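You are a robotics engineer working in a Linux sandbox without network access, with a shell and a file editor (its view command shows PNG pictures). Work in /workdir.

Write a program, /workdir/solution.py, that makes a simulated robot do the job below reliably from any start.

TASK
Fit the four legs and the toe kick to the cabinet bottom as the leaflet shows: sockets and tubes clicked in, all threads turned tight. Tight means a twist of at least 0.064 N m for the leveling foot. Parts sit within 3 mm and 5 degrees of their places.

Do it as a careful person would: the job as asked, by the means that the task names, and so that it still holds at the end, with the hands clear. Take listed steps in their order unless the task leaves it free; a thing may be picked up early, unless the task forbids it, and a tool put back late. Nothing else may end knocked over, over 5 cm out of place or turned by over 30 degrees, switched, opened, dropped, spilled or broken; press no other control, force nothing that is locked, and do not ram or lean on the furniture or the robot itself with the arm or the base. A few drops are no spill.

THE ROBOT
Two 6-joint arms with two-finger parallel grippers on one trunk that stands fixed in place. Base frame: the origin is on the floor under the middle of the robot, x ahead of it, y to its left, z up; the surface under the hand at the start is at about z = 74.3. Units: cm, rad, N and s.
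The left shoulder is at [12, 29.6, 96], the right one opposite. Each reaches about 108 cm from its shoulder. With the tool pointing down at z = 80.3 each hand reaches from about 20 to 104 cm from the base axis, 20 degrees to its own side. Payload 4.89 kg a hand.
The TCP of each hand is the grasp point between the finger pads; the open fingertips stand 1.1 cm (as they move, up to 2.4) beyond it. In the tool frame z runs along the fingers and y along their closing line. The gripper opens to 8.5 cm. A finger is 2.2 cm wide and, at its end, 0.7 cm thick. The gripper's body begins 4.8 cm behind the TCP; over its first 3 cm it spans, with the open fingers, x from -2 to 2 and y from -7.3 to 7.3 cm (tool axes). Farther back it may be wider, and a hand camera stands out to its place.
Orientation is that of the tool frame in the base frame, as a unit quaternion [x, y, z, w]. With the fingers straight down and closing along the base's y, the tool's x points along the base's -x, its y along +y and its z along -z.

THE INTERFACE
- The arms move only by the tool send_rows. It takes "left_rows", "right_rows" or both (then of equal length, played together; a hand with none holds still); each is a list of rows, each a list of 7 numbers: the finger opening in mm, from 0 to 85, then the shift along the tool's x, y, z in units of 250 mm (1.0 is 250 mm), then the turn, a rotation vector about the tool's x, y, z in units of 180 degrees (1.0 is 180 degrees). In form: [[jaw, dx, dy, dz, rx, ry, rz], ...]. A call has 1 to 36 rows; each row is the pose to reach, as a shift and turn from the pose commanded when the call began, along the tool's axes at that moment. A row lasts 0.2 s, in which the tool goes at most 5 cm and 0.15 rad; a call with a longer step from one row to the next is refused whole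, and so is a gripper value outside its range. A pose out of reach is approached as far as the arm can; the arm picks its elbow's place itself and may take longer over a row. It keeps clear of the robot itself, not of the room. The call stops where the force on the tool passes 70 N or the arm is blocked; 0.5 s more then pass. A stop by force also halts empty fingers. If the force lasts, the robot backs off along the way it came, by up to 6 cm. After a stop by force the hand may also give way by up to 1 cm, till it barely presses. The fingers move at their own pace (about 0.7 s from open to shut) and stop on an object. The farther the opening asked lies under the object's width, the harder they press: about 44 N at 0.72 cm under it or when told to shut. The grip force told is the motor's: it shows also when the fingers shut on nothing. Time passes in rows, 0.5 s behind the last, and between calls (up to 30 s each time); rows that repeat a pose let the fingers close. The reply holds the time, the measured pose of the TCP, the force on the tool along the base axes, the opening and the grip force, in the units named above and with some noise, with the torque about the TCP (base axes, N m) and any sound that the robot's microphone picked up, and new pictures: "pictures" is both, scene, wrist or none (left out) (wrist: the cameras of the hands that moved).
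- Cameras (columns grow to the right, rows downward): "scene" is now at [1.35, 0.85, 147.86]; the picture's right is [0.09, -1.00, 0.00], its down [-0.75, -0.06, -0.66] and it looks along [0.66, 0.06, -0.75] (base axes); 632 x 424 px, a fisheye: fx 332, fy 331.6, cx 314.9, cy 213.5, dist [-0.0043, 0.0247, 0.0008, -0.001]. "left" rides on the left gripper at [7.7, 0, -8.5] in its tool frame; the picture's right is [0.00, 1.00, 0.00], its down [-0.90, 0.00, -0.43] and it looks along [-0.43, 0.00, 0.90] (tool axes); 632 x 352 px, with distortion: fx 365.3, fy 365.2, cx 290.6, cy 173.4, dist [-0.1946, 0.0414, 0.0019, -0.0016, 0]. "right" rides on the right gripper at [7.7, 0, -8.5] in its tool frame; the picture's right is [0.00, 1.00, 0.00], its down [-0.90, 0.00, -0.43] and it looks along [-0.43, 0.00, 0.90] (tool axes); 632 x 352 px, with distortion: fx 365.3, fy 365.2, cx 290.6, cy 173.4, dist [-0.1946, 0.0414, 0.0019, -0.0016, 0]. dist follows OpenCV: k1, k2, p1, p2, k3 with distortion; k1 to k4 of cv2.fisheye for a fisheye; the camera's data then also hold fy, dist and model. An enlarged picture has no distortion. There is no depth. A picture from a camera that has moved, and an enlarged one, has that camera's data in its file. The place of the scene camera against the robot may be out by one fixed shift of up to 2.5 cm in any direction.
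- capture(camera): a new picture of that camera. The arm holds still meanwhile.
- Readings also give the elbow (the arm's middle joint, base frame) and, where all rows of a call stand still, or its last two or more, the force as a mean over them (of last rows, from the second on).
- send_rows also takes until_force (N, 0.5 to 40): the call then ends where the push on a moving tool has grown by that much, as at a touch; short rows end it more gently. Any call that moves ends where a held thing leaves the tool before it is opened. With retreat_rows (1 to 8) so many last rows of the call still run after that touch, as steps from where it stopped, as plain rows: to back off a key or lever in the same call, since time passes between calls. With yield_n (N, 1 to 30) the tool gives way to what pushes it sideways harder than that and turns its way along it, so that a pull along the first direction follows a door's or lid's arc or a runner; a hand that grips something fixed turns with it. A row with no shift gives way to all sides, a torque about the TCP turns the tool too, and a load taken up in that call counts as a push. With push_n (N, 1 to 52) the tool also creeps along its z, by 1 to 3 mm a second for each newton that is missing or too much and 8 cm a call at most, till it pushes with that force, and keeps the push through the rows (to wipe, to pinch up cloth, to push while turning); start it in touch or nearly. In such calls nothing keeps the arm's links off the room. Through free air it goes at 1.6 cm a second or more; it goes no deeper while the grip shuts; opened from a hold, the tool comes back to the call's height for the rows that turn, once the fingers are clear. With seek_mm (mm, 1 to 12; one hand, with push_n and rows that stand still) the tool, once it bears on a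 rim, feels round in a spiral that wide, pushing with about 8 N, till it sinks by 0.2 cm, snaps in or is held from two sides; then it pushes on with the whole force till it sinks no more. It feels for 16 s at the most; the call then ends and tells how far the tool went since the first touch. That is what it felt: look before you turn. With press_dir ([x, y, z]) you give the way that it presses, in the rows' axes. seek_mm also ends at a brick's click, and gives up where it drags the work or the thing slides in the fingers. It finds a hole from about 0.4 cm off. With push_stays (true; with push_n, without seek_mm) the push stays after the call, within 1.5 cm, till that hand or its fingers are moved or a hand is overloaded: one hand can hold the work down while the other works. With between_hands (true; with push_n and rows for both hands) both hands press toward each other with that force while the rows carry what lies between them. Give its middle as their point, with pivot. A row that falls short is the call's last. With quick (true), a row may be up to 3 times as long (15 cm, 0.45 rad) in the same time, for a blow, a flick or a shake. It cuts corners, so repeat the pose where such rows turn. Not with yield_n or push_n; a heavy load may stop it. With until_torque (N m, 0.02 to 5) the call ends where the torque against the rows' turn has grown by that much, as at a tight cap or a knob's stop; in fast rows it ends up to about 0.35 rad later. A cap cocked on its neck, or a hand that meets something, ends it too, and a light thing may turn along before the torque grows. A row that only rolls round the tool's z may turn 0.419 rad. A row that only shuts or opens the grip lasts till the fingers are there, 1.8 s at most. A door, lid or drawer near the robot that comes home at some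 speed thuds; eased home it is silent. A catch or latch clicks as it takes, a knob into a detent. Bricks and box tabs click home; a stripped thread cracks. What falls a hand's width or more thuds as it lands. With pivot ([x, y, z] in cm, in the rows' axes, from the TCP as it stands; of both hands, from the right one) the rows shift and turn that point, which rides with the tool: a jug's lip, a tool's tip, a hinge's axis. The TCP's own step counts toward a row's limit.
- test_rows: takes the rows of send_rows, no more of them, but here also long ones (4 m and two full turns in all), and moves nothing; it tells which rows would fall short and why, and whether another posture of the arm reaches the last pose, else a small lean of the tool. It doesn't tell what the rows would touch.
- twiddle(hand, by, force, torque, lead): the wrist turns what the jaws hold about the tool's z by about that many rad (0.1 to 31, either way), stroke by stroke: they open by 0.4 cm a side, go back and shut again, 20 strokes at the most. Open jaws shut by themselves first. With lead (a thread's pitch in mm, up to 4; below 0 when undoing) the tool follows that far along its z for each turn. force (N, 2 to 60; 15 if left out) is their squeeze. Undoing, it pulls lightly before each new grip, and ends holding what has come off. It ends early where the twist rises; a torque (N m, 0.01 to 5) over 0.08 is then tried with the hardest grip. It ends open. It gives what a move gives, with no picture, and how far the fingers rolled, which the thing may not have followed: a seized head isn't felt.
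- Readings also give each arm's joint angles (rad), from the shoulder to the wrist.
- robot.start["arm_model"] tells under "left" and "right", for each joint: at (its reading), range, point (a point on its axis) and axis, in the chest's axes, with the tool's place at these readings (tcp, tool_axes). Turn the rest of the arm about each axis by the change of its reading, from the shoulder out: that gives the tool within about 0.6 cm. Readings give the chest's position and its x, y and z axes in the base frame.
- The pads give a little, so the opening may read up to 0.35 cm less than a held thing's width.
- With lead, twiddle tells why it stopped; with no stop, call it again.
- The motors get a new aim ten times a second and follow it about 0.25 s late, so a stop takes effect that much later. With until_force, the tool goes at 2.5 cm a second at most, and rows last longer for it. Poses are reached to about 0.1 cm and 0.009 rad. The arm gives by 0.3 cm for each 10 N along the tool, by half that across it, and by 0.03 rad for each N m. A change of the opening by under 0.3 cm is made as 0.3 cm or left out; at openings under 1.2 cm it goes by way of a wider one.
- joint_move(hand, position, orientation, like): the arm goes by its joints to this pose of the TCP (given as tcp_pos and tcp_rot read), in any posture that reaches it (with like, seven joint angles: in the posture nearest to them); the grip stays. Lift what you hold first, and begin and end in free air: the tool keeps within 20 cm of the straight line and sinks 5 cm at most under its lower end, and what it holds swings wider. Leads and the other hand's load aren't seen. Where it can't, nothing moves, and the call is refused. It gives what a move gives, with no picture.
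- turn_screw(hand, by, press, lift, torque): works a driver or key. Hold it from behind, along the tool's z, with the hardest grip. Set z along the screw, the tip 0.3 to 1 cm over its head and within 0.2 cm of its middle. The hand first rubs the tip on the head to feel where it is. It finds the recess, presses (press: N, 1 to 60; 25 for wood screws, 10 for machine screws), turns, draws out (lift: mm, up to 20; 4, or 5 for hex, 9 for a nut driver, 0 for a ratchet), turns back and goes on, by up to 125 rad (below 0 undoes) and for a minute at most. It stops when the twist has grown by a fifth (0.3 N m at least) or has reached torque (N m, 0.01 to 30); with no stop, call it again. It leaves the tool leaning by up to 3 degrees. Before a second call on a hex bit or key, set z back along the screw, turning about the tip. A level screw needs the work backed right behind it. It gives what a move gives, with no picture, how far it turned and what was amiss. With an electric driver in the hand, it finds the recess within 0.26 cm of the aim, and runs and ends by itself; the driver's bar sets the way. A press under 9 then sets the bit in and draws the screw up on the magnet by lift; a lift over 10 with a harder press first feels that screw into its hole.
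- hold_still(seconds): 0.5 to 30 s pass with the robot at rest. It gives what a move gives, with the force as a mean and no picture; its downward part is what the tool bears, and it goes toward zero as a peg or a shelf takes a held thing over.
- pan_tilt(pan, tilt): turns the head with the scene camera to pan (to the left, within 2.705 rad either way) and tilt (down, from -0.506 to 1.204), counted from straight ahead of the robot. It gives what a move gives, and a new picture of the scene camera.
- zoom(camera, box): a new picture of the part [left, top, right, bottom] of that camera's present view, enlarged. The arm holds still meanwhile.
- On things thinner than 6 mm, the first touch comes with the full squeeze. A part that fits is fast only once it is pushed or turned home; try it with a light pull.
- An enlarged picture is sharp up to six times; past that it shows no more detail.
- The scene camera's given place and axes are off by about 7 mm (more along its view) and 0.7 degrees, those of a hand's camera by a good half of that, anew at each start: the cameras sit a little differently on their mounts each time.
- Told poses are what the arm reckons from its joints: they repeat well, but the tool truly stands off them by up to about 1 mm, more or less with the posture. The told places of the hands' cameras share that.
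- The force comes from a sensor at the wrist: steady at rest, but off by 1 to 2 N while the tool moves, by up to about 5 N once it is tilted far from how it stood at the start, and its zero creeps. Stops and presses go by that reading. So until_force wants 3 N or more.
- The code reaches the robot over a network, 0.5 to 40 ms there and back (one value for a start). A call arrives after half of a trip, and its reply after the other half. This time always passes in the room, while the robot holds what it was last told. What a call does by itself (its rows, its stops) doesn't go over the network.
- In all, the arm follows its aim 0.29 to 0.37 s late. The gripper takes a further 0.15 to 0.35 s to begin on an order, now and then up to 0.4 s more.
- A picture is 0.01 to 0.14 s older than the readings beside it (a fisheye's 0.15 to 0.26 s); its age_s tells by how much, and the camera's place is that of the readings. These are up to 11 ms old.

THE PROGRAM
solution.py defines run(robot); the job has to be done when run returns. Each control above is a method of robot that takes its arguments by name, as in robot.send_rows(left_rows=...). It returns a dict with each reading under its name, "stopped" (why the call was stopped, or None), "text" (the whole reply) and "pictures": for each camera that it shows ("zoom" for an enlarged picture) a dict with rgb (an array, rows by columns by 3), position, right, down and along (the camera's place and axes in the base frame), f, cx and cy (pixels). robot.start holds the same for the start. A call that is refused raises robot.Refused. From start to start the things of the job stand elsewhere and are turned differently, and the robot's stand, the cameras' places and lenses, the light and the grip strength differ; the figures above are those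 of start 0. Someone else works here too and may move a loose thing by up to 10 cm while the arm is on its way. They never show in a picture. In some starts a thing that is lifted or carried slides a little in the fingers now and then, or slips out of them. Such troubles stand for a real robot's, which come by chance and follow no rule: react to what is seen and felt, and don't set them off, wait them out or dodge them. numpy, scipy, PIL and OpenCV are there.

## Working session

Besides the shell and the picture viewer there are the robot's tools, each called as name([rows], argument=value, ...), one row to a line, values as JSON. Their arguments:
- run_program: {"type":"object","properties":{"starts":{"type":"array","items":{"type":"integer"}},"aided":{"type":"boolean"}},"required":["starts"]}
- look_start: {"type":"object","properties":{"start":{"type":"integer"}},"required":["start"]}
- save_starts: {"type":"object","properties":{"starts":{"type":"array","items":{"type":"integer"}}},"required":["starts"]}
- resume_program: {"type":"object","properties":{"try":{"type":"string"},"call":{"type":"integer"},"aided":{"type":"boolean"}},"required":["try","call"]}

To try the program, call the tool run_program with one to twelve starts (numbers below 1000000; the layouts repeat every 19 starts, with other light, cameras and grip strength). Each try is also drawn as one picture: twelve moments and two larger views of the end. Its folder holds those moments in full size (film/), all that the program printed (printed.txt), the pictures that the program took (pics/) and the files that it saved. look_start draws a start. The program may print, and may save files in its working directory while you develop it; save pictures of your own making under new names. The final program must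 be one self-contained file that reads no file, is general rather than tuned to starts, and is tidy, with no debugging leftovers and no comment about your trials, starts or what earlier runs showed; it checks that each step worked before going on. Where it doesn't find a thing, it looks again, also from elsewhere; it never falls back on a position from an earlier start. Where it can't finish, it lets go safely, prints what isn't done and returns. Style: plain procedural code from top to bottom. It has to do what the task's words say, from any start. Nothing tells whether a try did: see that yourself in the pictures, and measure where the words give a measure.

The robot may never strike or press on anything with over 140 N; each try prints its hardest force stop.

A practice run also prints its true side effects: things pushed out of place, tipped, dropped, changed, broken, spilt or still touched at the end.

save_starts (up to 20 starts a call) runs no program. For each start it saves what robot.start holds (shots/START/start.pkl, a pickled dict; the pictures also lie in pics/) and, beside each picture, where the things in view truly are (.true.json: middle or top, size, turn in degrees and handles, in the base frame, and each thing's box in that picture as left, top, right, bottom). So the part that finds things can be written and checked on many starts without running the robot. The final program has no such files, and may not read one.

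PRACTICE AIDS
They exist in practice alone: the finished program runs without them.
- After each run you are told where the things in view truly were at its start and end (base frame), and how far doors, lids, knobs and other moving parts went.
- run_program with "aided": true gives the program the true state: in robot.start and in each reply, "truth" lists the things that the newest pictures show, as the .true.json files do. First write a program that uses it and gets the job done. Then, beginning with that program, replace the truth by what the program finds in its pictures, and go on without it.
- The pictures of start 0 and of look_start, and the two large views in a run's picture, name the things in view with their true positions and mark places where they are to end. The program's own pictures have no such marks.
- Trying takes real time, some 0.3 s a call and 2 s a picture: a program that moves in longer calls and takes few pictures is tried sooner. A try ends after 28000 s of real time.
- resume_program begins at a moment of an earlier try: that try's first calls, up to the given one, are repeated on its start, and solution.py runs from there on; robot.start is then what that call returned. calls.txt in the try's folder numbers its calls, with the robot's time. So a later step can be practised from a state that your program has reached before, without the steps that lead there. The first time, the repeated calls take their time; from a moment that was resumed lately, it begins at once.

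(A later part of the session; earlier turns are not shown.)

```bash
cd /workdir && cat src/p3.py
```

```text
# ---------------------------------------------------------------- room and reach

ARM_BASE = {"left": np.array([6.0, 42, 96]), "right": np.array([6.0, -42, 96])}
LONGEST_STRETCH = 81.4
DOWN = np.diag([-1.0, 1, -1])
CAMERA_PLACE, CAMERA_AXIS = np.array([7.7, 0, -8.5]), unit(np.array([-0.43, 0, 0.9]))


def tool_rotation(heading, tilt=0.0):
    """Fingers down, camera on the side away from the heading, then tipped toward the heading."""
    return turn(Z, heading) @ turn(Y, -np.asarray(tilt)) @ DOWN


def arm_posture(hand, tools):
    """Swing, pitch, lean and roll of the wrist, stretch of the arm, and points along the wrist."""
    along, camera_side = tools[..., :3, 2], tools[..., :3, 0]
    wrist = tools[..., :3, 3] - 24.2 * along
    offset = wrist - ARM_BASE[hand]
    swing = np.arctan2(offset[..., 1], offset[..., 0]) + SIDE[hand] * np.arcsin(13.4 / length(offset[..., :2]).clip(14))
    outward = np.stack([np.cos(swing), np.sin(swing), 0 * swing], -1)
    across = np.cross(Z, outward)
    link = unit(np.cross(along, across))
    joint = wrist - 10 * link
    stretch = np.hypot(((joint - ARM_BASE[hand]) * outward).sum(-1), joint[..., 2] - ARM_BASE[hand][2])
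    angles = np.stack([swing, np.arctan2(link[..., 2], (link * outward).sum(-1)), np.arcsin((along * across).sum(-1).clip(-1, 1)),
                       np.arctan2((np.cross(link, camera_side) * along).sum(-1), -(link * camera_side).sum(-1))], -1)
    points = [wrist, (wrist + joint) / 2] + [joint + SIDE[hand] * side * across for side in (0, 7, 13)]
    return angles, stretch, np.stack(points, -2)


def wrist_rotation(angles):
    swing, pitch, lean, roll = np.moveaxis(angles, -1, 0)
    return turn(Z, swing) @ turn(Y, -pitch) @ turn(X, lean) @ turn(Z, roll) @ DOWN


def strain(hand, tools, rise=0.0):
    """How awkward poses are for an arm that must also get so much higher; infinite out of reach."""
    angles, stretch, points = arm_posture(hand, shifted(tools, rise * Z))
    _, pitch, lean, roll = np.moveaxis(angles, -1, 0)
    possible = (stretch < LONGEST_STRETCH) & (abs(roll) < 2.95) & (abs(lean) < 1.05) & (pitch > -0.9) & (pitch < 1.3)
    possible &= (points[..., 0].min(-1) > 14) & (length(points[..., :2]).min(-1) > 28)
    possible &= abs(points[..., 1] - state["panel"][1, 3]).max(-1) < 78
    cost = 0.015 * (stretch - 74).clip(0) ** 2 + 0.04 * roll ** 2 + 0.3 * lean ** 2 + 0.8 * pitch.clip(max=0) ** 2
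    return np.where(possible, cost, np.inf)


def within_reach(hand, tools):
    """The poses, drawn in toward the shoulder as far as it takes."""
    for _ in range(4):
        excess = (arm_posture(hand, tools)[1] - LONGEST_STRETCH + 0.05).clip(0)
        tools = shifted(tools, unit((ARM_BASE[hand] - tools[..., :3, 3]) * (X + Y)) * 1.1 * excess[..., None])
    return tools


def gripper_balls(width):
    """The gripper and its camera as balls in the tool frame: x, y, z and radius."""
    tip, half = fingertip(width), width / 2
    finger = [(x, half + 0.35, tip - back, 0.37) for x in (-0.8, 0, 0.8) for back in (0.33, 1.1)]
    finger += [(x, half + 0.65, tip - 0.05, 0) for x in (-1.05, 1.05)]
    finger += [(side * x, y, z, radius) for side in (-1, 1) for x, y, z, radius in (
        (0.5, half + 0.65, tip - 2, 0.65), (0.5, half + 0.7, tip - 3.1, 0.7), (0.4, half + 1, tip - 4.3, 1.1),
        (0.8, half + 1.9, tip - 5.6, 1.2), (0.7, min(half + 2.2, 6), tip - 7, 1.4), (0.3, 5.3, -8, 2))]
    body = [(0, y, -6.8, 2) for y in (-2, 0, 2)] + [(0, 0, z, 4.2) for z in (-11, -14.5, -18, -21)]
    return np.vstack([finger, np.multiply(finger, [1, -1, 1, 1]), body, [(8.2, 0, -9.6, 3.4), (-4, 0, -9.8, 3)]])


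def footprint(points):
    """An upright prism round some points: middle, direction, half sides, corner radius and top."""
    hull = cv2.convexHull(points[:, :2].astype(np.float32))
    (x, y), (first, second), degrees = cv2.minAreaRect(hull)
    radius = min(first, second) / 2 if cv2.contourArea(hull) < 0.88 * first * second else 0
    angle = math.radians(degrees)
    return [x, y, math.cos(angle), math.sin(angle), first / 2 - radius, second / 2 - radius, radius, points[:, 2].max()]


def seat(kind, leg, height=None):
    """The pose of a part on a leg, fitted unless a height over the panel is given."""
    return state["panel"] @ pose([*leg, SEATED[kind] if height is None else height])


def fitted_pieces(kinds=PARTS, without=None):
    """The pieces of the parts fitted so far, in the panel's frame."""
    return [apply(place, piece) for (kind, leg), place in state["fitted"].items()
            if kind in kinds and leg != without for piece in SHAPE[kind][:3 if kind == "clip" else 2]]


def obstacles(without_part=None, without_leg=None):
    solids = [apply(state["panel"], piece) for piece in SHAPE["panel"] + fitted_pieces(without=without_leg)]
    solids += state["walls"]
    if state["holder"] is not None:
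        solids.append(apply(state["holder"], VERTICES["holder"]))
    if state["stand"] is not None:
        solids.append(apply(state["stand"], block((-2.3, 2.3), (-5.1, 5.1), [1.5])))
    if state["board"] is not None:
        solids += [apply(state["board"], piece) for piece in SHAPE["board"] + BRACKETS]
    for part in state["loose"]:
        if part is not without_part:
            solids += [apply(part["pose"], piece) for piece in SHAPE[part["kind"]][:3]]
    return np.array([footprint(points) for points in solids])


def distance_to(prisms, points):
    """Signed distance from each point to the nearest prism, up to 10 cm."""
    nearest = np.full(points.shape[:-1], 10.0)
    for x, y, cos, sin, half_x, half_y, radius, top in prisms:
        size = half_x + half_y + radius + 10
        near = (points[..., 2] < top + 10) & (abs(points[..., 1] - y) < size) & (abs(points[..., 0] - x) < size)
        dx, dy, above = (points[near] - [x, y, top]).T
        u, v = abs(dx * cos + dy * sin) - half_x, abs(dy * cos - dx * sin) - half_y
        beside = np.hypot(u.clip(0), v.clip(0)) + np.maximum(u, v).clip(max=0) - radius
        nearest[near] = np.minimum(nearest[near], np.hypot(beside.clip(0), above.clip(0)) + np.maximum(beside, above).clip(max=0))
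    return nearest


def clearance(hand, tools, width, prisms, floor, load=np.zeros((0, 3))):
    """The gap between each pose of the hand, with its load, and what stands higher than the floor."""
    balls = np.vstack([gripper_balls(width), np.c_[load, np.zeros(len(load))]])
    centres = balls[:, :3] @ np.swapaxes(tools[..., :3, :3], -1, -2) + tools[..., None, :3, 3]
    centres = np.concatenate([centres, arm_posture(hand, tools)[2]], -2)
    radii = np.append(balls[:, 3], [6.5] * 5)
    gaps = (distance_to(prisms[prisms[:, 7] > floor + 0.35], centres) - radii).min(-1)
    return np.where((centres[..., 2] - radii).min(-1) > floor + 0.05, gaps, -1)


def blocked(eyes, points, prisms):
    """The share of the points that each eye can't see."""
    rays = unit(eyes[..., None, :] - points)
    probes = points[:, None] + rays[..., None, :] * np.arange(1, 16, 0.7)[:, None]
    return (distance_to(prisms, probes) < 0).any(-1).mean(-1)


# ---------------------------------------------------------------- choosing grasps

# Width across the pads, and the grips: where the fingers' middle line crosses the part's axis,
# and how far below that the fingertips may come.
GRIPS = {
    "socket": (4.0, [(3.0, 1.25)]),
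    "flange": (5.4, [(1.25, 1.2)]),
    "tube": (3.4, [(5.6, 1.6), (4.4, 1.6), (7.0, 1.6), (5.6, 0.5), (3.2, 0.5), (7.4, 0.5)]),
    "clip": (4.3, [(1.4, 1.25)]),
    "foot": (5.05, [(2.75, 1.4), (3.0, 0.9)]),
}
# The tilts of the hand against the part's axis with which it can be fitted: least, best and most.
FITTING_TILTS = {"socket": (-0.31, 0, 0.8), "tube": (0.55, 0.8, 1.1), "clip": (-0.31, 0, 0.65), "foot": (0, 0, 0.11)}


def squared_up(kind, frame):
    """The same pose, with a round part spun about its axis till its y axis is level."""
    if kind not in ("tube", "foot") or abs(frame[2, 2]) > 0.999:
        return frame
    across = unit(np.cross(frame[:3, 2], Z))
    return pose(frame[:3, 3], np.array([np.cross(across, frame[:3, 2]), across, frame[:3, 2]]).T)


def grasps(kind, frame):
    """Tool poses in the part's frame that come from above, their costs and tilts, and the width."""
    name = "flange" if kind == "socket" and frame[2, 2] < 0.5 else kind
    width, grips = GRIPS[name]
    headings = circle_angles({"flange": 4, "tube": 48}.get(name, 24))
    if kind == "clip":
        headings = headings[abs(np.sin(headings)) < 0.72]
    tilts = np.append(np.arange(-21, 21) * 0.15, [0.04, 0.07, 0.1] if kind == "foot" else [])
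    heading, tilt, grip = (values.ravel() for values in np.meshgrid(headings, tilts, np.arange(len(grips))))
    crossing, drop = np.array(grips)[grip].T
    rotations = tool_rotation(heading, tilt)
    pointing = (frame[2, :3] @ rotations)[:, 1:]
    slant = abs(tilt) if name in ("socket", "clip") and frame[2, 2] > 0.5 else np.arccos(-pointing[:, 1].clip(-1, 1))
    beyond = ((drop - 1.1 * np.sin(slant)) / np.cos(slant).clip(0.3)).clip(0.4, 1.3)
    tools = pose(np.outer(crossing, Z) - rotations[:, :, 2] * (fingertip(width) - beyond)[:, None], rotations)
    usable = (abs(pointing[:, 0]) < 0.52) & (pointing[:, 1] < -0.42)
    costs = 0.25 * grip + 8 * abs(pointing[:, 0]) + 0.5 * (1 + pointing[:, 1]) + 9 * (name == "flange")
    return tools[usable], costs[usable], np.where(name == "flange", PI, tilt[usable]), width


def pose_costs(hand, tools, width, prisms, floor, rise, load=np.zeros((0, 3))):
    """The cost of putting the hand at each pose from above."""
    costs = np.maximum(strain(hand, tools), strain(hand, tools, rise))
    reachable = np.isfinite(costs)
    gaps = clearance(hand, tools[reachable], width, prisms, floor, load)
    costs[reachable] += np.where(gaps > 0.05, 0.5 / gaps.clip(0.05, 2), np.inf)
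    return costs


def backed_off(tools, distance):
    """The poses moved upward in the plane of the pads."""
    closing = tools[..., :3, 1]
    return shifted(tools, distance * unit(Z - closing[..., 2:] * closing))


def pick_costs(hand, part, tools, width):
    """Costs of the grasps of a lying part, and for each how far to open the fingers."""
    prisms, floor = obstacles(part), bottom_of(part["kind"], part["pose"])
    openings = width + np.array([1.6, 0.7])
    costs = [np.max([pose_costs(hand, backed_off(part["pose"] @ tools, back), opening, prisms, floor, 2)
                     for back in (0, 2.5)], 0) + extra for opening, extra in zip(openings, (0, 0.8))]
    return np.min(costs, 0), openings[np.argmin(costs, 0)]


def seat_choices(kind, leg):
    count = {"socket": 4, "clip": 1}.get(kind, 36)
    return seat(kind, leg) @ pose(rotation=turn(Z, circle_angles(count)))


def seat_costs(hand, kind, leg, tools, width):
    rise = MOUTH[kind] - SEATED[kind] + 0.6
    return pose_costs(hand, tools, width + 1.6, obstacles(without_leg=leg), state["panel"][2, 3], rise)


def cheapest(costs, count):
    order = np.argsort(costs)[:count]
    return order[np.isfinite(costs[order])]


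def direct_plan(part, leg):
    """The best grasp, by either hand, with which a part can go straight to its seat."""
    kind = part["kind"]
    tools, costs, tilts, width = grasps(kind, part["pose"])
    least, best, most = FITTING_TILTS[kind]
    fitting = (tilts >= least) & (tilts <= most)
    tools, costs = tools[fitting], (costs + (8 if kind == "foot" else 1.5) * abs(tilts - best))[fitting]
    plan = {"cost": np.inf}
    for hand in HANDS:
        totals, openings = pick_costs(hand, part, tools, width)
        good = cheapest(totals + costs, 40)
        if len(good):
            placing = seat_costs(hand, kind, leg, seat_choices(kind, leg)[:, None] @ tools[good], width)
            totals = totals[good] + costs[good] + placing.min(0)
            if totals.min() < plan["cost"]:
                choice = good[totals.argmin()]
                plan = {"cost": totals.min(), "hand": hand, "grasp": tools[choice], "opening": openings[choice],
                        "width": width, "stage": None}
    return plan


def staging_places(kind, up):
    """Poses in which a part can be laid on the middle of the panel or on the table beside it."""
    spots = [apply(state["panel"], spot) for spot in ((-7, 0, 0), (2, 0, 0), (-8, 30, -PANEL_HEIGHT), (-8, -46, -PANEL_HEIGHT))]
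    return np.array([resting(kind, turn(Z, heading) @ levelling(up), spot, spot[2]) for spot in spots for heading in circle_angles(12)])


def staging_costs(hand, kind, places, tools, width, without_part=None):
    """Costs of laying a part at each place with each grasp."""
    prisms, costs = obstacles(without_part), np.full((len(places), len(tools)), np.inf)
    for row, place in zip(costs, places):
        floor, from_above = bottom_of(kind, place), (place @ tools)[:, 2, 2] < -0.42
        if distance_to(prisms[prisms[:, 7] > floor + 0.35], apply(place, VERTICES[kind])).min() > 1.5:
            row[from_above] = pose_costs(hand, place @ tools[from_above], width + 1.6, prisms, floor, 3)
            row += 0.02 * length(place[:3, 3] - state["panel"][:3, 3])
    return costs


def staged_plan(part, leg):
    """The best way to lay a part down anew, so that it can be fitted from there or is nearer to it."""
    kind = part["kind"]
    tools, costs, _, width = grasps(kind, part["pose"])
    picks = {hand: pick_costs(hand, part, tools, width) for hand in HANDS}
    ups = {"socket": [Z, leaning(110)], "tube": [X], "clip": [Z, Y], "foot": [Z, X]}[kind]
    plan = {"cost": np.inf}
    for up in ups if part["pose"][2, 2] < -0.5 else ups[:1]:
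        places, options = staging_places(kind, up), []
        for hand, (picking, openings) in picks.items():
            good = cheapest(picking + costs, 80)
            if len(good):
                totals = staging_costs(hand, kind, places, tools[good], width, part) + (picking + costs)[good]
                options += [(row.min(), hand, place, good[row.argmin()]) for place, row in zip(places, totals)]
        for cost, hand, place, choice in sorted(options, key=lambda option: option[0]):
            if cost + 4.5 >= plan["cost"]:
                break
            cost += 3 + (min(direct_plan({"kind": kind, "pose": place}, leg)["cost"], 15) if up is ups[0] else 30)
            if cost < plan["cost"]:
                plan = {"cost": cost, "hand": hand, "grasp": tools[choice], "opening": picks[hand][1][choice],
                        "width": width, "stage": place}
    return plan


def plan_for(part, leg):
    part["pose"] = squared_up(part["kind"], part["pose"])
    plan = direct_plan(part, leg)
    if plan["cost"] > 6:
        plan = min(plan, staged_plan(part, leg), key=lambda option: option["cost"])
    return dict(plan, part=part)
```

```bash
cd /workdir && cat src/p4.py
```

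```text
# ---------------------------------------------------------------- moving

def command(name, **arguments):
    reply = getattr(state["robot"], name)(**arguments)
    if "left_tcp_pos" in reply:
        state["reading"] = reply
    state["snapped"] |= "snap" in reply["text"]
    return reply


def reading(hand, name):
    return state["reading"][f"{hand}_{name}"]


def tool(hand):
    return pose(reading(hand, "tcp_pos"), Rotation.from_quat(reading(hand, "tcp_rot")).as_matrix())


def held_by(hand):
    held = state["held"]
    return held if held and held["hand"] == hand else None


def send(hand, start, path, **options):
    """One call of rows through poses; tells why it was stopped, if it was."""
    steps = inverse(start) @ np.array(path)
    rows = np.c_[np.full(len(path), 10 * state["opening"][hand]), steps[:, :3, 3] / 25, rotation_vector(steps[:, :3, :3]) / PI]
    stopped = command("send_rows", **{f"{hand}_rows": rows.tolist()}, **options)["stopped"]
    held = held_by(hand)
    if held and reading(hand, "width") < 0.5 * held["width"]:
        state["held"] = None
        raise Failed(f"the {held['kind']} slipped out of the fingers")
    return stopped


def stand(hand, rows, **options):
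    return send(hand, np.eye(4), [np.eye(4)] * rows, **options)


def set_fingers(hand, opening):
    state["opening"][hand] = min(opening, 8.5)
    stand(hand, 2)


def steps_between(start, goal, stride):
    shift, turning = goal[:3, 3] - start[:3, 3], rotation_vector(start[:3, :3].T @ goal[:3, :3])
    count = max(1, math.ceil(length(shift) / stride), math.ceil(length(turning) / 0.145))
    shares = np.arange(1, count + 1)[:, None] / count
    return list(pose(start[:3, 3] + shares * shift, start[:3, :3] @ Rotation.from_rotvec(shares * turning).as_matrix()))


def move(hand, *goals, stride=4.8, **options):
    """Go through poses in straight lines; tells why the arm was stopped, if it was."""
    path = [tool(hand)]
    for goal in goals + goals[-1:]:
        path += steps_between(path[-1], goal, stride)
    for first in range(0, len(path) - 1, 20):
        stopped = send(hand, path[first], path[first + 1:first + 21], **options)
        if stopped:
            return stopped
    return None


def miss(hand, goal):
    """How far the hand is from a pose, with turns counted at a lever of 10 cm."""
    error = inverse(goal) @ tool(hand)
    return max(length(error[:3, 3]), 10 * length(rotation_vector(error[:3, :3])))


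def go(hand, *goals, within=1.0, stride=4.8):
    """Move through free air, and correct the arrival if it is not within a tolerance."""
    for _ in range(3):
        stopped = move(hand, *goals, stride=stride)
        if stopped:
            raise Failed(f"the {hand} arm was stopped: {stopped}")
        if miss(hand, goals[-1]) < within:
            return
        goals = goals[-1:]
    if miss(hand, goals[-1]) > within + 0.3:
        raise Failed(f"the {hand} arm fell short")


def load_of(hand):
    """Points of what the hand holds, in the tool frame."""
    held = held_by(hand)
    if not held:
        return np.zeros((0, 3))
    points = VERTICES[held["kind"]]
    return apply(held["pose"], points[::max(1, len(points) // 40) | 1])


def span_of(hand):
    return reading(hand, "width") if held_by(hand) else max(state["opening"][hand], reading(hand, "width"))


def wrist_path(hand, start, goal):
    """Poses along a straight line, with the joints of the wrist turning evenly."""
    first, last = arm_posture(hand, start)[0], arm_posture(hand, goal)[0]
    shift = goal[:3, 3] - start[:3, 3]
    count = max(1, math.ceil(abs(last - first).sum() / 0.14), math.ceil(length(shift) / 4))
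    shares = np.linspace(0, 1, count + 1)[:, None]
    return within_reach(hand, pose(start[:3, 3] + shares * shift, wrist_rotation(first + shares * (last - first))))


def travel(hand, goal, within=1.0, stride=4.8):
    """Go up, over and down to a pose, no higher than it takes to pass everything."""
    for other in HANDS:
        if other != hand:
            park(other)
    state["parked"][hand] = False
    pass_over(hand, goal, within, stride)


def pass_over(hand, goal, within=1.0, stride=4.8):
    start, prisms = tool(hand), obstacles()
    for level in np.arange(min(start[2, 3], goal[2, 3]), 125, 1.5):
        path = wrist_path(hand, *(shifted(end, max(level - end[2, 3], 0) * Z) for end in (start, goal)))
        if clearance(hand, path, span_of(hand), prisms, state["table"] + 4.5, load_of(hand)).min() > 1.8:
            break
    rise, descent = (within_reach(hand, np.array(steps_between(end, shifted(end, (top - end[2, 3]) * Z), stride)))
                     for end, top in ((start, path[0, 2, 3]), (goal, path[-1, 2, 3])))
    go(hand, *rise, *path, *descent[::-1], goal, within=within, stride=stride)


def parking_pose(hand):
    return pose([42, SIDE[hand] * 42, 118], DOWN)


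def park(hand):
    if not state["parked"][hand]:
        state["opening"][hand] = 8.5 if tool(hand)[2, 3] > state["table"] + 18 else state["opening"][hand]
        pass_over(hand, parking_pose(hand), within=3)
        state["parked"][hand] = True


def downward(hand):
    return (-tool(hand)[2, :3]).tolist()


def ease_off(hand):
    """Rise till the hand hardly presses any more."""
    for _ in range(3):
        push = reading(hand, "ft_force")[2]
        if push > 7:
            move(hand, shifted(tool(hand), 0.03 * push * Z))


# ---------------------------------------------------------------- looking

def hand_picture(hand):
    view = command("capture", camera=hand)["pictures"][hand]
    lens, ideal = (np.array([[view["f"], 0, view["cx"]], [0, fy, view["cy"]], [0, 0, 1]]) for fy in (view["fy"], view["f"]))
    rgb = cv2.undistort(view["rgb"], lens, np.array(view["dist"]), None, ideal)
    picture = make_picture(dict(view, rgb=rgb), hand, state["mount"][hand])
    return hide(picture, finger_pieces(reading(hand, "width")), tool(hand), 0.25)


def turn_head(point):
    tilt = math.atan2(state["head"]["position"][2] - point[2], length(point[:2]))
    state["head"] = command("pan_tilt", pan=math.atan2(point[1], point[0]), tilt=min(tilt, 1.2))["pictures"]["scene"]


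def scene_picture(point, radius):
    """An enlarged picture of the surroundings of a point."""
    view = state["head"]
    local = apply(inverse(camera_pose(view) @ state["mount"]["scene"]), point)
    pixel = [view["cx"], view["cy"]] + view["f"] * math.atan2(length(local[:2]), local[2]) * unit(local[:2])
    size = np.array(view["rgb"].shape[1::-1])
    half = min(view["f"] * math.atan2(radius, length(local)), size[1] / 2 - 1)
    pixel = pixel.clip(half, size - half)
    zoomed = command("zoom", camera="scene", box=[*(pixel - half).tolist(), *(pixel + half).tolist()])["pictures"]["zoom"]
    return make_picture(zoomed, "scene", state["mount"]["scene"])


def aiming(point, rotations, distance, aside=0.0):
    """Tool poses whose camera has a point at a distance, in the middle or some way aside."""
    offset = CAMERA_PLACE + np.multiply.outer(distance, CAMERA_AXIS) + np.multiply.outer(aside, Y)
    return pose(point - np.einsum("...ij,...j->...i", rotations, offset), rotations)


def viewpoint(hand, targets, distance, like=None, asides=(0,), without=(None, None)):
    """The best pose from which the hand's camera sees some points, and its cost."""
    heading, tilt, farther, aside = (values.ravel() for values in np.meshgrid(
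        circle_angles(24), np.arange(-0.3, 0.8, 0.15), (0, 3, 7, 12), asides))
    tools = aiming(targets.mean(0), tool_rotation(heading, tilt), distance + farther, aside)
    costs = strain(hand, tools, 1) + 0.12 * farther + 3 * tilt ** 2
    if like is not None:
        costs += 0.5 * abs(arm_posture(hand, tools)[0] - arm_posture(hand, like)[0]).sum(-1)
    order = np.argsort(costs)[:300]
    tools, costs = tools[order], costs[order]
    costs += 12 * blocked(tools[:, :3, 3] + tools[:, :3, :3] @ CAMERA_PLACE, targets, obstacles(*without))
    costs[clearance(hand, tools, span_of(hand), obstacles(), state["table"] + 4.5, load_of(hand)) < 1.8] = np.inf
    return tools[costs.argmin()], costs.min()


def look(hand, targets, distance, **preferences):
    goal, cost = viewpoint(hand, targets, distance, **preferences)
    if not np.isfinite(cost):
        raise Failed(f"the {hand} camera can't be brought to see the place")
    travel(hand, goal)
    return hand_picture(hand)


def around(point, radius):
    return point + cylinder(radius, 0, sides=6)


def in_plain_sight(picture, part):
    eye, middle = picture["pose"][:3, 3], middle_of(part["kind"], part["pose"])
    return share_in_sight(picture, part["kind"], part["pose"]) > 0.85 and blocked(eye, around(middle, 1.5), obstacles(part)) == 0


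def note_parts(picture):
    """Bring the list of loose parts up to date with a picture."""
    picture = hide(picture, fitted_pieces(), state["panel"], 0.3)
    if state["board"] is not None:
        picture = hide(picture, BRACKETS, state["board"], 0.3)
    found, kept = find_parts(picture), []
    for part in found:
        near = depth_of(picture, part["pose"][:3, 3]) < 34
        part["seen by"] = picture["camera"] if near and part["sight"] > 0.8 else None
    for old in state["loose"]:
        old["seen by"] = None
        twins = [part for part in found if length(middle_of(part["kind"], part["pose"]) - middle_of(old["kind"], old["pose"])) < 3]
        if twins and all(part["sight"] < 0.8 for part in twins):
            found = [part for part in found if all(part is not twin for twin in twins)]
            kept.append(old)
        elif not twins and not in_plain_sight(picture, old):
            kept.append(old)
    state["loose"] = kept + found


def survey():
    """Look over the whole table with the scene camera."""
    for hand in HANDS:
        park(hand)
    for side in (-36, 36, 0):
        note_parts(scene_picture(state["panel"][:3, 3] + [3, side, 0], 34))


def search(kind):
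    """Look for a part from the head, then with the hands into the places that it can't see."""
    def missing():
        return all(part["kind"] != kind for part in state["loose"])

    if state["stand"] is not None and state["board"] is not None:
        places = [apply(state["stand"], [9, y, 1]) for y in (-7, 7)]
    else:
        places = []
    places += [apply(state["panel"], [x, y, 0]) for y in (0, -25, 25, -48, 48) for x in (-8, 14, 30)]
    if state["disturbed"]:
        survey()
        state["disturbed"] = False
    for place in places:
        if not missing():
            return
        cost, hand = min((viewpoint(hand, around(place, 4), 30)[1], hand) for hand in HANDS)
        if cost < 15:
            state["opening"][hand] = 8.5
            note_parts(look(hand, around(place, 4), 30))
    if missing():
        survey()
    if missing():
        raise Failed(f"no {kind} is to be found")


def calibrate_hand(hand):
    """Find how a hand's camera sits on its mount, and with it the panel's pose."""
    middle = apply(state["panel"], [2, 0, 0])
    outward = unit((middle - ARM_BASE[hand]) * (X + Y))
    bearing, pictures = math.atan2(outward[1], outward[0]), []
    for heading, tilt, aside in ((-1.3, 0, 0), (-0.3, 0.35, -8), (0.3, 0.35, 8), (0, -0.1, 0), (1.3, 0, 0)):
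        travel(hand, within_reach(hand, aiming(middle, tool_rotation(bearing + heading, tilt), 33, aside)), within=3)
        pictures.append(hand_picture(hand))
    state["mount"][hand], panel = calibrate(pictures, state["panel"], [5, 5, 0.3, 0.1], [0.4] * 3 + [0.012] * 3)
    return panel


def prepare():
    """Find the panel, calibrate the cameras on its holes and take stock of the table."""
    state["head"] = state["reading"]["pictures"]["scene"]
    for hand in HANDS:
        go(hand, parking_pose(hand), within=3)
    level = state["table"] + PANEL_HEIGHT
    for ahead in ([70, 0], [60, 35], [60, -35]):
        turn_head(np.append(ahead, level))
        rough = find_flat(scene_picture(np.append(ahead, level), 55), "panel", OUTLINES["panel"][:1], level, ahead, 30)
        if rough is not None:
            turn_head(rough[:3, 3])
            close_up = scene_picture(rough[:3, 3], 22)
            state["panel"] = find_flat(close_up, "panel", OUTLINES["panel"], level, rough[:3, 3], 6)
            if state["panel"] is not None:
                break
    else:
        raise Failed("the panel is not to be found")
    overview = scene_picture(state["panel"][:3, 3] + 12 * X, 75)
    state["walls"] = find_walls(overview)
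    first, second = (calibrate_hand(hand) for hand in HANDS)
    state["panel"] = pose((first[:3, 3] + second[:3, 3]) / 2, turn(Z, yaw_of(first) + wrapped(yaw_of(second) - yaw_of(first)) / 2))
    state["table"] = state["panel"][2, 3] - PANEL_HEIGHT
    state["mount"]["scene"], _ = calibrate([close_up], state["panel"], [0.01, 0.01, 0.01, 1e-4], [2] * 3 + [0.015] * 3)
    state["walls"] = find_walls(dict(overview, pose=overview["told"] @ state["mount"]["scene"]))
    for hand in HANDS:
        park(hand)
    for side in (-30, 30):
        place = state["panel"][:3, 3] + [0, side, 0]
        picture = scene_picture(place, 34)
        if state["holder"] is None:
            state["holder"] = find_flat(picture, "holder", OUTLINES["holder"], state["table"] + HOLDER_HEIGHT, place, 22)
        if state["board"] is None:
            state["board"] = state["stand"] = find_board(picture, place, 22, state["table"] + 0.5)
    survey()
```

```bash
cd /workdir && cat src/p5.py src/p6.py src/p7.py
```

```text
# ---------------------------------------------------------------- taking and holding

def choose(kind, leg):
    """The plan for the part of a kind that is easiest to fit."""
    search(kind)
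    parts = [part for part in state["loose"] if part["kind"] == kind]
    plans = [plan_for(part, leg) for part in parts]

    def effort(plan):
        part = plan["part"]
        return plan["cost"] + 3 * part["failures"] + 4 * max(0.7 - part["score"], 0) - 2 * (part["seen by"] == plan.get("hand", ""))

    return min(plans, key=effort)


def pick(hand, kind, frame, grasp, opening, width):
    """Take hold of a thing from above."""
    goal = frame @ grasp
    state["opening"][hand] = opening
    travel(hand, backed_off(goal, 3.5), within=0.12)
    move(hand, goal, stride=0.5, until_force=7)
    if miss(hand, goal) > 0.45:
        raise Failed(f"the fingers met something on the way to the {kind}")
    set_fingers(hand, 0)
    if abs(reading(hand, "width") - width + 0.1) > 0.45:
        set_fingers(hand, opening)
        raise Failed(f"the fingers missed the {kind}")
    state["held"] = {"hand": hand, "kind": kind, "width": width, "pose": centred(kind, inverse(tool(hand)) @ frame)}


def centred(kind, frame):
    """A part's pose in the tool frame, once the pads have squared and centred it."""
    axis = frame[:3, 2]
    squared = unit(axis * (X + Z))
    frame = turned(frame, Rotation.from_rotvec(np.cross(axis, squared)).as_matrix(), middle_of(kind, frame))
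    return shifted(frame, -frame[1, 3] * Y)


def let_go(hand):
    held, state["held"] = state["held"], None
    set_fingers(hand, held["width"] + 1.6)


def measure_held(picture):
    """Fit the held part's pose in the fingers to a picture."""
    held = state["held"]
    kind, place = held["kind"], tool(held["hand"])
    frame = place @ held["pose"]
    closing, axis = place[:3, 1], frame[:3, 2]
    axes = np.array([closing, unit(np.cross(axis, closing)), axis]).T
    pivot = apply(place, (fingertip(held["width"]) - 1) * Z)

    def fitted(swing, slide, search):
        start = shifted(turned(frame, turn(closing, swing), pivot), axes[:, 1:] @ slide)
        result, share = fit(OUTLINES[kind], start, [picture], [0.04, 0.3, 0.3, 0.1, 0.01, 0.15], pivot, search, axes)
        return share - 0.1 * abs(swing) - 0.04 * length(np.array(slide)), result

    share, best = fitted(0, (0, 0), 0.4)
    if share < 0.75:
        tries = [fitted(swing, slide, 0.6) for swing in (0, -0.25, 0.25, -0.5, 0.5) for slide in ((0, 0), (0, -0.8), (0.8, 0), (-0.8, 0))]
        share, best = max(tries + [(share + 0.05, best)], key=lambda result: result[0])
    if share < 0.35:
        raise Failed(f"the {kind} doesn't sit in the fingers as it should")
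    held["pose"] = inverse(place) @ best
    return hide(picture, SHAPE[kind], best)


def assembly_outlines():
    """What can be seen of the panel with the parts fitted so far."""
    free = [hole for index, hole in enumerate(HOLES) if ("socket", LEGS[index // 4]) not in state["fitted"]]
    bores = [cylinder(1.33, 3.33 + SEATED["socket"], at=leg) for leg in LEGS
             if ("socket", leg) in state["fitted"] and ("tube", leg) not in state["fitted"]]
    groups = [([cylinder(0.4, 0, at=hole, sides=12) for hole in free] + bores, DIM, Z),
              (fitted_pieces(("socket", "tube")), DARK, None), (fitted_pieces(("foot",)), PALE, None)]
    return OUTLINES["panel"][:1] + [group for group in groups if group[0]]


def measure_panel(picture, leg):
    """Follow the panel, which slides a little on its mat when parts are pushed in."""
    picture = hide(picture, fitted_pieces(("clip",)), state["panel"], 0.1)
    panel, share = fit(assembly_outlines(), state["panel"], [picture], [1, 1, 0.01, 1e-4, 1e-4, 0.03],
                       apply(state["panel"], [*leg, 0]), 0.9)
    if share < 0.3:
        raise Failed("the panel is not where it was")
    state["panel"] = pose(panel[:3, 3], turn(Z, yaw_of(panel)))


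def lay_down(hand, places):
    """Lay the held part at the most convenient of some poses."""
    held = state["held"]
    kind = held["kind"]
    measure_held(hand_picture(hand))
    if kind in ("tube", "foot"):
        spins = pose(rotation=turn(Z, circle_angles(72)))
    else:
        spins = np.eye(4)[None]
    grasps_now = spins @ inverse(held["pose"])
    costs = staging_costs(hand, kind, places, grasps_now, held["width"])
    costs += 5 * abs((places[:, None] @ grasps_now)[..., 2, 1])
    if not np.isfinite(costs.min()):
        raise Failed(f"there is no room to lay the {kind} down")
    place, grasp = np.unravel_index(costs.argmin(), costs.shape)
    goal = places[place] @ grasps_now[grasp]
    travel(hand, shifted(goal, Z), within=0.15)
    move(hand, shifted(goal, -0.4 * Z), stride=0.15, until_force=3.5)
    frame = tool(hand) @ held["pose"]
    let_go(hand)
    state["loose"].append({"kind": kind, "pose": frame, "score": 1, "sight": 1, "seen by": None, "failures": 0})


def fetch(kind, leg):
    """Take up a part in such a way that it can be fitted to a leg."""
    for _ in range(14):
        plan = choose(kind, leg)
        part = plan["part"]
        middle = middle_of(kind, part["pose"])
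        hand = plan.get("hand") or min(HANDS, key=lambda hand: length(middle - ARM_BASE[hand]))
        if part["seen by"] != hand:
            state["opening"][hand] = 8.5
            like = part["pose"] @ plan["grasp"] if "grasp" in plan else None
            part["failures"] += 0.3
            note_parts(look(hand, around(middle, 2), 19, like=like, without=(part, None)))
            continue
        if "grasp" not in plan:
            raise Failed(f"the {kind} lies where no hand can take it")
        part["seen by"], part["failures"] = None, part["failures"] + 1
        pick(hand, kind, part["pose"], plan["grasp"], plan["opening"], plan["width"])
        state["loose"] = [dict(other, **{"seen by": None}) for other in state["loose"] if other is not part]
        if plan["stage"] is None:
            return hand
        go(hand, shifted(tool(hand), 5 * Z))
        lay_down(hand, plan["stage"][None])
    raise Failed(f"no {kind} could be taken up")


# ---------------------------------------------------------------- fitting

def best_seating(hand, kind, leg):
    """The hand's pose when the part that it holds is seated."""
    held = state["held"]
    tools = seat_choices(kind, leg) @ inverse(held["pose"])
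    costs = seat_costs(hand, kind, leg, tools, held["width"])
    costs += 0.1 * abs(arm_posture(hand, tools)[0] - arm_posture(hand, tool(hand))[0]).sum(-1)
    if not np.isfinite(costs.min()):
        raise Failed(f"the {kind} can't be brought to its seat as it is held")
    return tools[costs.argmin()]


def enter(hand, kind, leg):
    """Look at part and seat, then lower the part till it is in; gives the hand's pose for the end."""
    depth = MOUTH[kind] - SEATED[kind]
    for twist, asides in ((0, (-5, 5)), (0.035, (-7,)), (-0.035, (7,))):
        mouth = seat(kind, leg, MOUTH[kind])[:3, 3]
        picture = look(hand, around(mouth, 2), 21, like=best_seating(hand, kind, leg), asides=asides, without=(None, leg))
        measure_panel(measure_held(picture), leg)
        goal = turned(best_seating(hand, kind, leg), turn(Z, twist * (kind == "socket")), mouth)

        def sunk():
            return goal[2, 3] + depth - tool(hand)[2, 3]

        travel(hand, shifted(goal, (depth + 0.6) * Z), within=0.06)
        move(hand, shifted(goal, (depth - FREE_WAY[kind] - 0.2) * Z), stride=0.12, until_force=7)
        if sunk() < 0.55 * FREE_WAY[kind]:
            stand(hand, 3, push_n=6 if kind == "foot" else 10, seek_mm=4, press_dir=downward(hand))
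        if sunk() > 0.55 * FREE_WAY[kind]:
            return goal
        go(hand, shifted(tool(hand), 1.5 * Z))
    raise Failed(f"the {kind} didn't find its way in")


def click_in(hand, kind, leg):
    state["snapped"] = False
    goal = enter(hand, kind, leg)
    for force in (12, 25, 38, 51):
        if not state["snapped"]:
            stand(hand, 5, push_n=force, press_dir=downward(hand))
    height = tool(hand)[2, 3] - goal[2, 3]
    ease_off(hand)
    if not state["snapped"] or height > 0.4:
        raise Failed(f"the {kind} didn't click in")
    let_go(hand)


def slide_on(hand, kind, leg):
    goal = enter(hand, kind, leg)
    for force in (7, 14):
        if tool(hand)[2, 3] - goal[2, 3] > 0.3:
            move(hand, shifted(tool(hand), (goal[2, 3] - 0.2 - tool(hand)[2, 3]) * Z), stride=0.4, until_force=force)
    height = tool(hand)[2, 3] - goal[2, 3]
    ease_off(hand)
    if height > 0.5:
        raise Failed("the clip stuck on the tube")
    let_go(hand)


def turning_pose(hand, top):
    """The most upright pose in which the hand can turn a foot whose top is at a point."""
    outward = unit((top - ARM_BASE[hand]) * (X + Y))
    for lean in np.arange(0, 0.15, 0.01):
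        rotation = tool_rotation(math.atan2(outward[1], outward[0]), lean)
        goal = pose(top + rotation[:, 2] * (2.1 - fingertip(5.05)), rotation)
        if arm_posture(hand, goal)[1] < LONGEST_STRETCH:
            break
    return goal


def screw_in(hand, kind, leg):
    enter(hand, kind, leg)
    start, foot = tool(hand), tool(hand) @ state["held"]["pose"]
    send(hand, start, [turned(start, turn(Z, -angle), foot[:3, 3]) for angle in np.arange(1, 8) * 0.14],
         push_n=4, press_dir=downward(hand))
    top = apply(tool(hand) @ state["held"]["pose"], 3.45 * Z)
    let_go(hand)
    state["fitted"][kind, leg] = pose([*leg, top[2] - 3.45 - state["panel"][2, 3]])
    goal = turning_pose(hand, top)
    go(hand, *wrist_path(hand, tool(hand), goal), goal, within=0.08)
    for _ in range(4):
        reply = command("twiddle", hand=hand, by=25, torque=0.11, lead=4)
        if "rose to the torque" in reply["text"]:
            break
    else:
        raise Failed("the foot doesn't come tight")
    state["opening"][hand] = reading(hand, "width")


# ---------------------------------------------------------------- the toe kick

def find_board(picture, point, radius, level):
    """The standing board, with its brackets on the side on which they are seen, or else the far one."""
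    board = find_flat(picture, "board", OUTLINES["board"], level + 10, point, radius)
    if board is None:
        return None
    half_turn = pose(rotation=turn(Z, PI))
    if apply(inverse(board), picture["pose"][:3, 3])[0] < 0:
        board = board @ half_turn
    light = colour_masks(picture)["light"]
    brackets, face = (light[silhouette(picture, pieces, board) > 0] for pieces in (BRACKETS, SHAPE["board"]))
    return board if len(brackets) and np.median(brackets) < 0.6 * np.median(face) else board @ half_turn


def nearest_hand(point):
    return min(HANDS, key=lambda hand: length(point - ARM_BASE[hand]))


def measure_clip(hand, leg):
    """Look at a clip from the front; gives how far it is turned from its place."""
    head = apply(state["panel"], [leg[0] - 3, leg[1], 4])
    picture = look(hand, around(head, 1), 22, like=pose(head, tool_rotation(yaw_of(state["panel"]))), without=(None, leg))
    measure_panel(picture, leg)
    picture = hide(picture, [cylinder(1.7, 4.4, 9.4), cylinder(2.52, 9.5, 10.9)], seat("clip", leg, 0), 0.05)
    evidence = (2 * colour_masks(picture)["blue"] - 1) * ~picture["hidden"]
    turns = [seat("clip", leg) @ pose(rotation=turn(Z, angle)) for angle in circle_angles(72)]
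    guess = max(turns, key=lambda frame: evidence[silhouette(picture, SHAPE["clip"], frame) > 0].sum())
    clip, share = fit(OUTLINES["clip"], guess, [picture], [0.05, 0.05, 0.2, 1e-3, 1e-3, 0.3], guess[:3, 3])
    if share < 0.5:
        raise Failed("a clip is not seen in its place")
    angle = yaw_of(inverse(state["panel"]) @ clip)
    state["fitted"]["clip", leg] = pose([*leg, SEATED["clip"]], turn(Z, angle))
    return angle


def align_clip(hand, leg):
    """Turn a clip by its head till that points to the front."""
    for _ in range(4):
        state["opening"][hand] = 8.5
        angle = measure_clip(hand, leg)
        if abs(angle) < 0.08:
            return
        rotation = tool_rotation(0, 0.45)
        pinch = pose([-3.5, 0, 0.7] - rotation[:, 2] * fingertip(1.6), rotation)
        start, end = (seat("clip", leg) @ pose(rotation=turn(Z, yaw)) @ pinch for yaw in (angle, 0))
        state["opening"][hand] = 3.6
        travel(hand, start @ pose(-5 * Z), within=0.1)
        if not move(hand, start, stride=0.4, until_force=6):
            set_fingers(hand, 1.4)
            axis = seat("clip", leg)[:3, 3]
            move(hand, *(turned(start, turn(Z, -share * angle), axis) for share in np.linspace(0.1, 1, 10)), until_force=8)
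            set_fingers(hand, 3.6)
        go(hand, tool(hand) @ pose(-5 * Z))
    raise Failed("a clip can't be turned to the front")


def board_seat(height=0.0, ahead=0.0):
    return state["panel"] @ pose([FRONT_LEGS[0][0] - BOARD_AHEAD - ahead, 0, height])


def take_board():
    top = apply(state["board"], 10 * Z)
    hand = nearest_hand(top)
    state["opening"][hand] = 8.5
    picture = look(hand, around(top, 0.3) + Z, 28, like=pose(top, tool_rotation(wrapped(yaw_of(state["board"]), PI))))
    board = find_board(picture, top, 12, state["board"][2, 3])
    if board is None:
        raise Failed("the toe kick is not where it was")
    options = pose(8.8 * Z, tool_rotation(np.array([-PI / 2, PI / 2])))
    grasp = options[(strain(hand, board @ options, 5) + strain(hand, board_seat() @ options, 5)).argmin()]
    state["board"] = board
    pick(hand, "board", board, grasp, 4, 1.2)
    state["board"], state["held"]["pose"] = None, inverse(grasp)
    go(hand, shifted(tool(hand), 3 * Z), stride=1)
    return hand


def fit_board():
    for leg in FRONT_LEGS:
        align_clip(nearest_hand(apply(state["board"], Z)), leg)
    hand = take_board()
    grasp = inverse(state["held"]["pose"])
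    travel(hand, board_seat(3.9, 3) @ grasp, stride=3)
    go(hand, board_seat(3.9) @ grasp, within=0.05, stride=0.6)
    move(hand, board_seat(-0.3) @ grasp, stride=0.2, until_force=6)


# ---------------------------------------------------------------- the job

def withdraw():
    """After a mishap, get the hands free, with anything that they hold laid down."""
    state["disturbed"] = True
    held = state["held"]
    if held:
        hand, kind = held["hand"], held["kind"]
        bottom = bottom_of(kind, tool(hand) @ held["pose"])
        go(hand, within_reach(hand, shifted(tool(hand), max(state["panel"][2, 3] + MOUTH[kind] + 2 - bottom, 0) * Z)), stride=1.5)
        lay_down(hand, np.concatenate([staging_places(kind, up) for up in ([X] if kind == "tube" else [Z])]))


def install(kind, leg, fitting):
    for _ in range(5):
        try:
            hand = fetch(kind, leg)
            fitting(hand, kind, leg)
            state["fitted"][kind, leg] = pose([*leg, SEATED[kind]])
            return
        except Failed as trouble:
            print(f"{trouble}; trying again")
            withdraw()
    raise Failed(f"a {kind} is not fitted")


def run(robot):
    state.update(robot=robot, reading=robot.start, snapped=False, disturbed=False,
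                 opening={hand: 8.5 for hand in HANDS}, parked={hand: True for hand in HANDS}, held=None,
                 mount={camera: np.eye(4) for camera in HANDS + ("scene",)}, table=74.0,
                 panel=None, holder=None, board=None, stand=None, walls=[], loose=[], fitted={})
    prepare()
    for kind, legs, fitting in (("socket", LEGS, click_in), ("tube", LEGS, click_in), ("clip", FRONT_LEGS, slide_on),
                                ("foot", LEGS, screw_in)):
        for leg in legs:
            install(kind, leg, fitting)
    fit_board()
    for hand in HANDS:
        park(hand)
```

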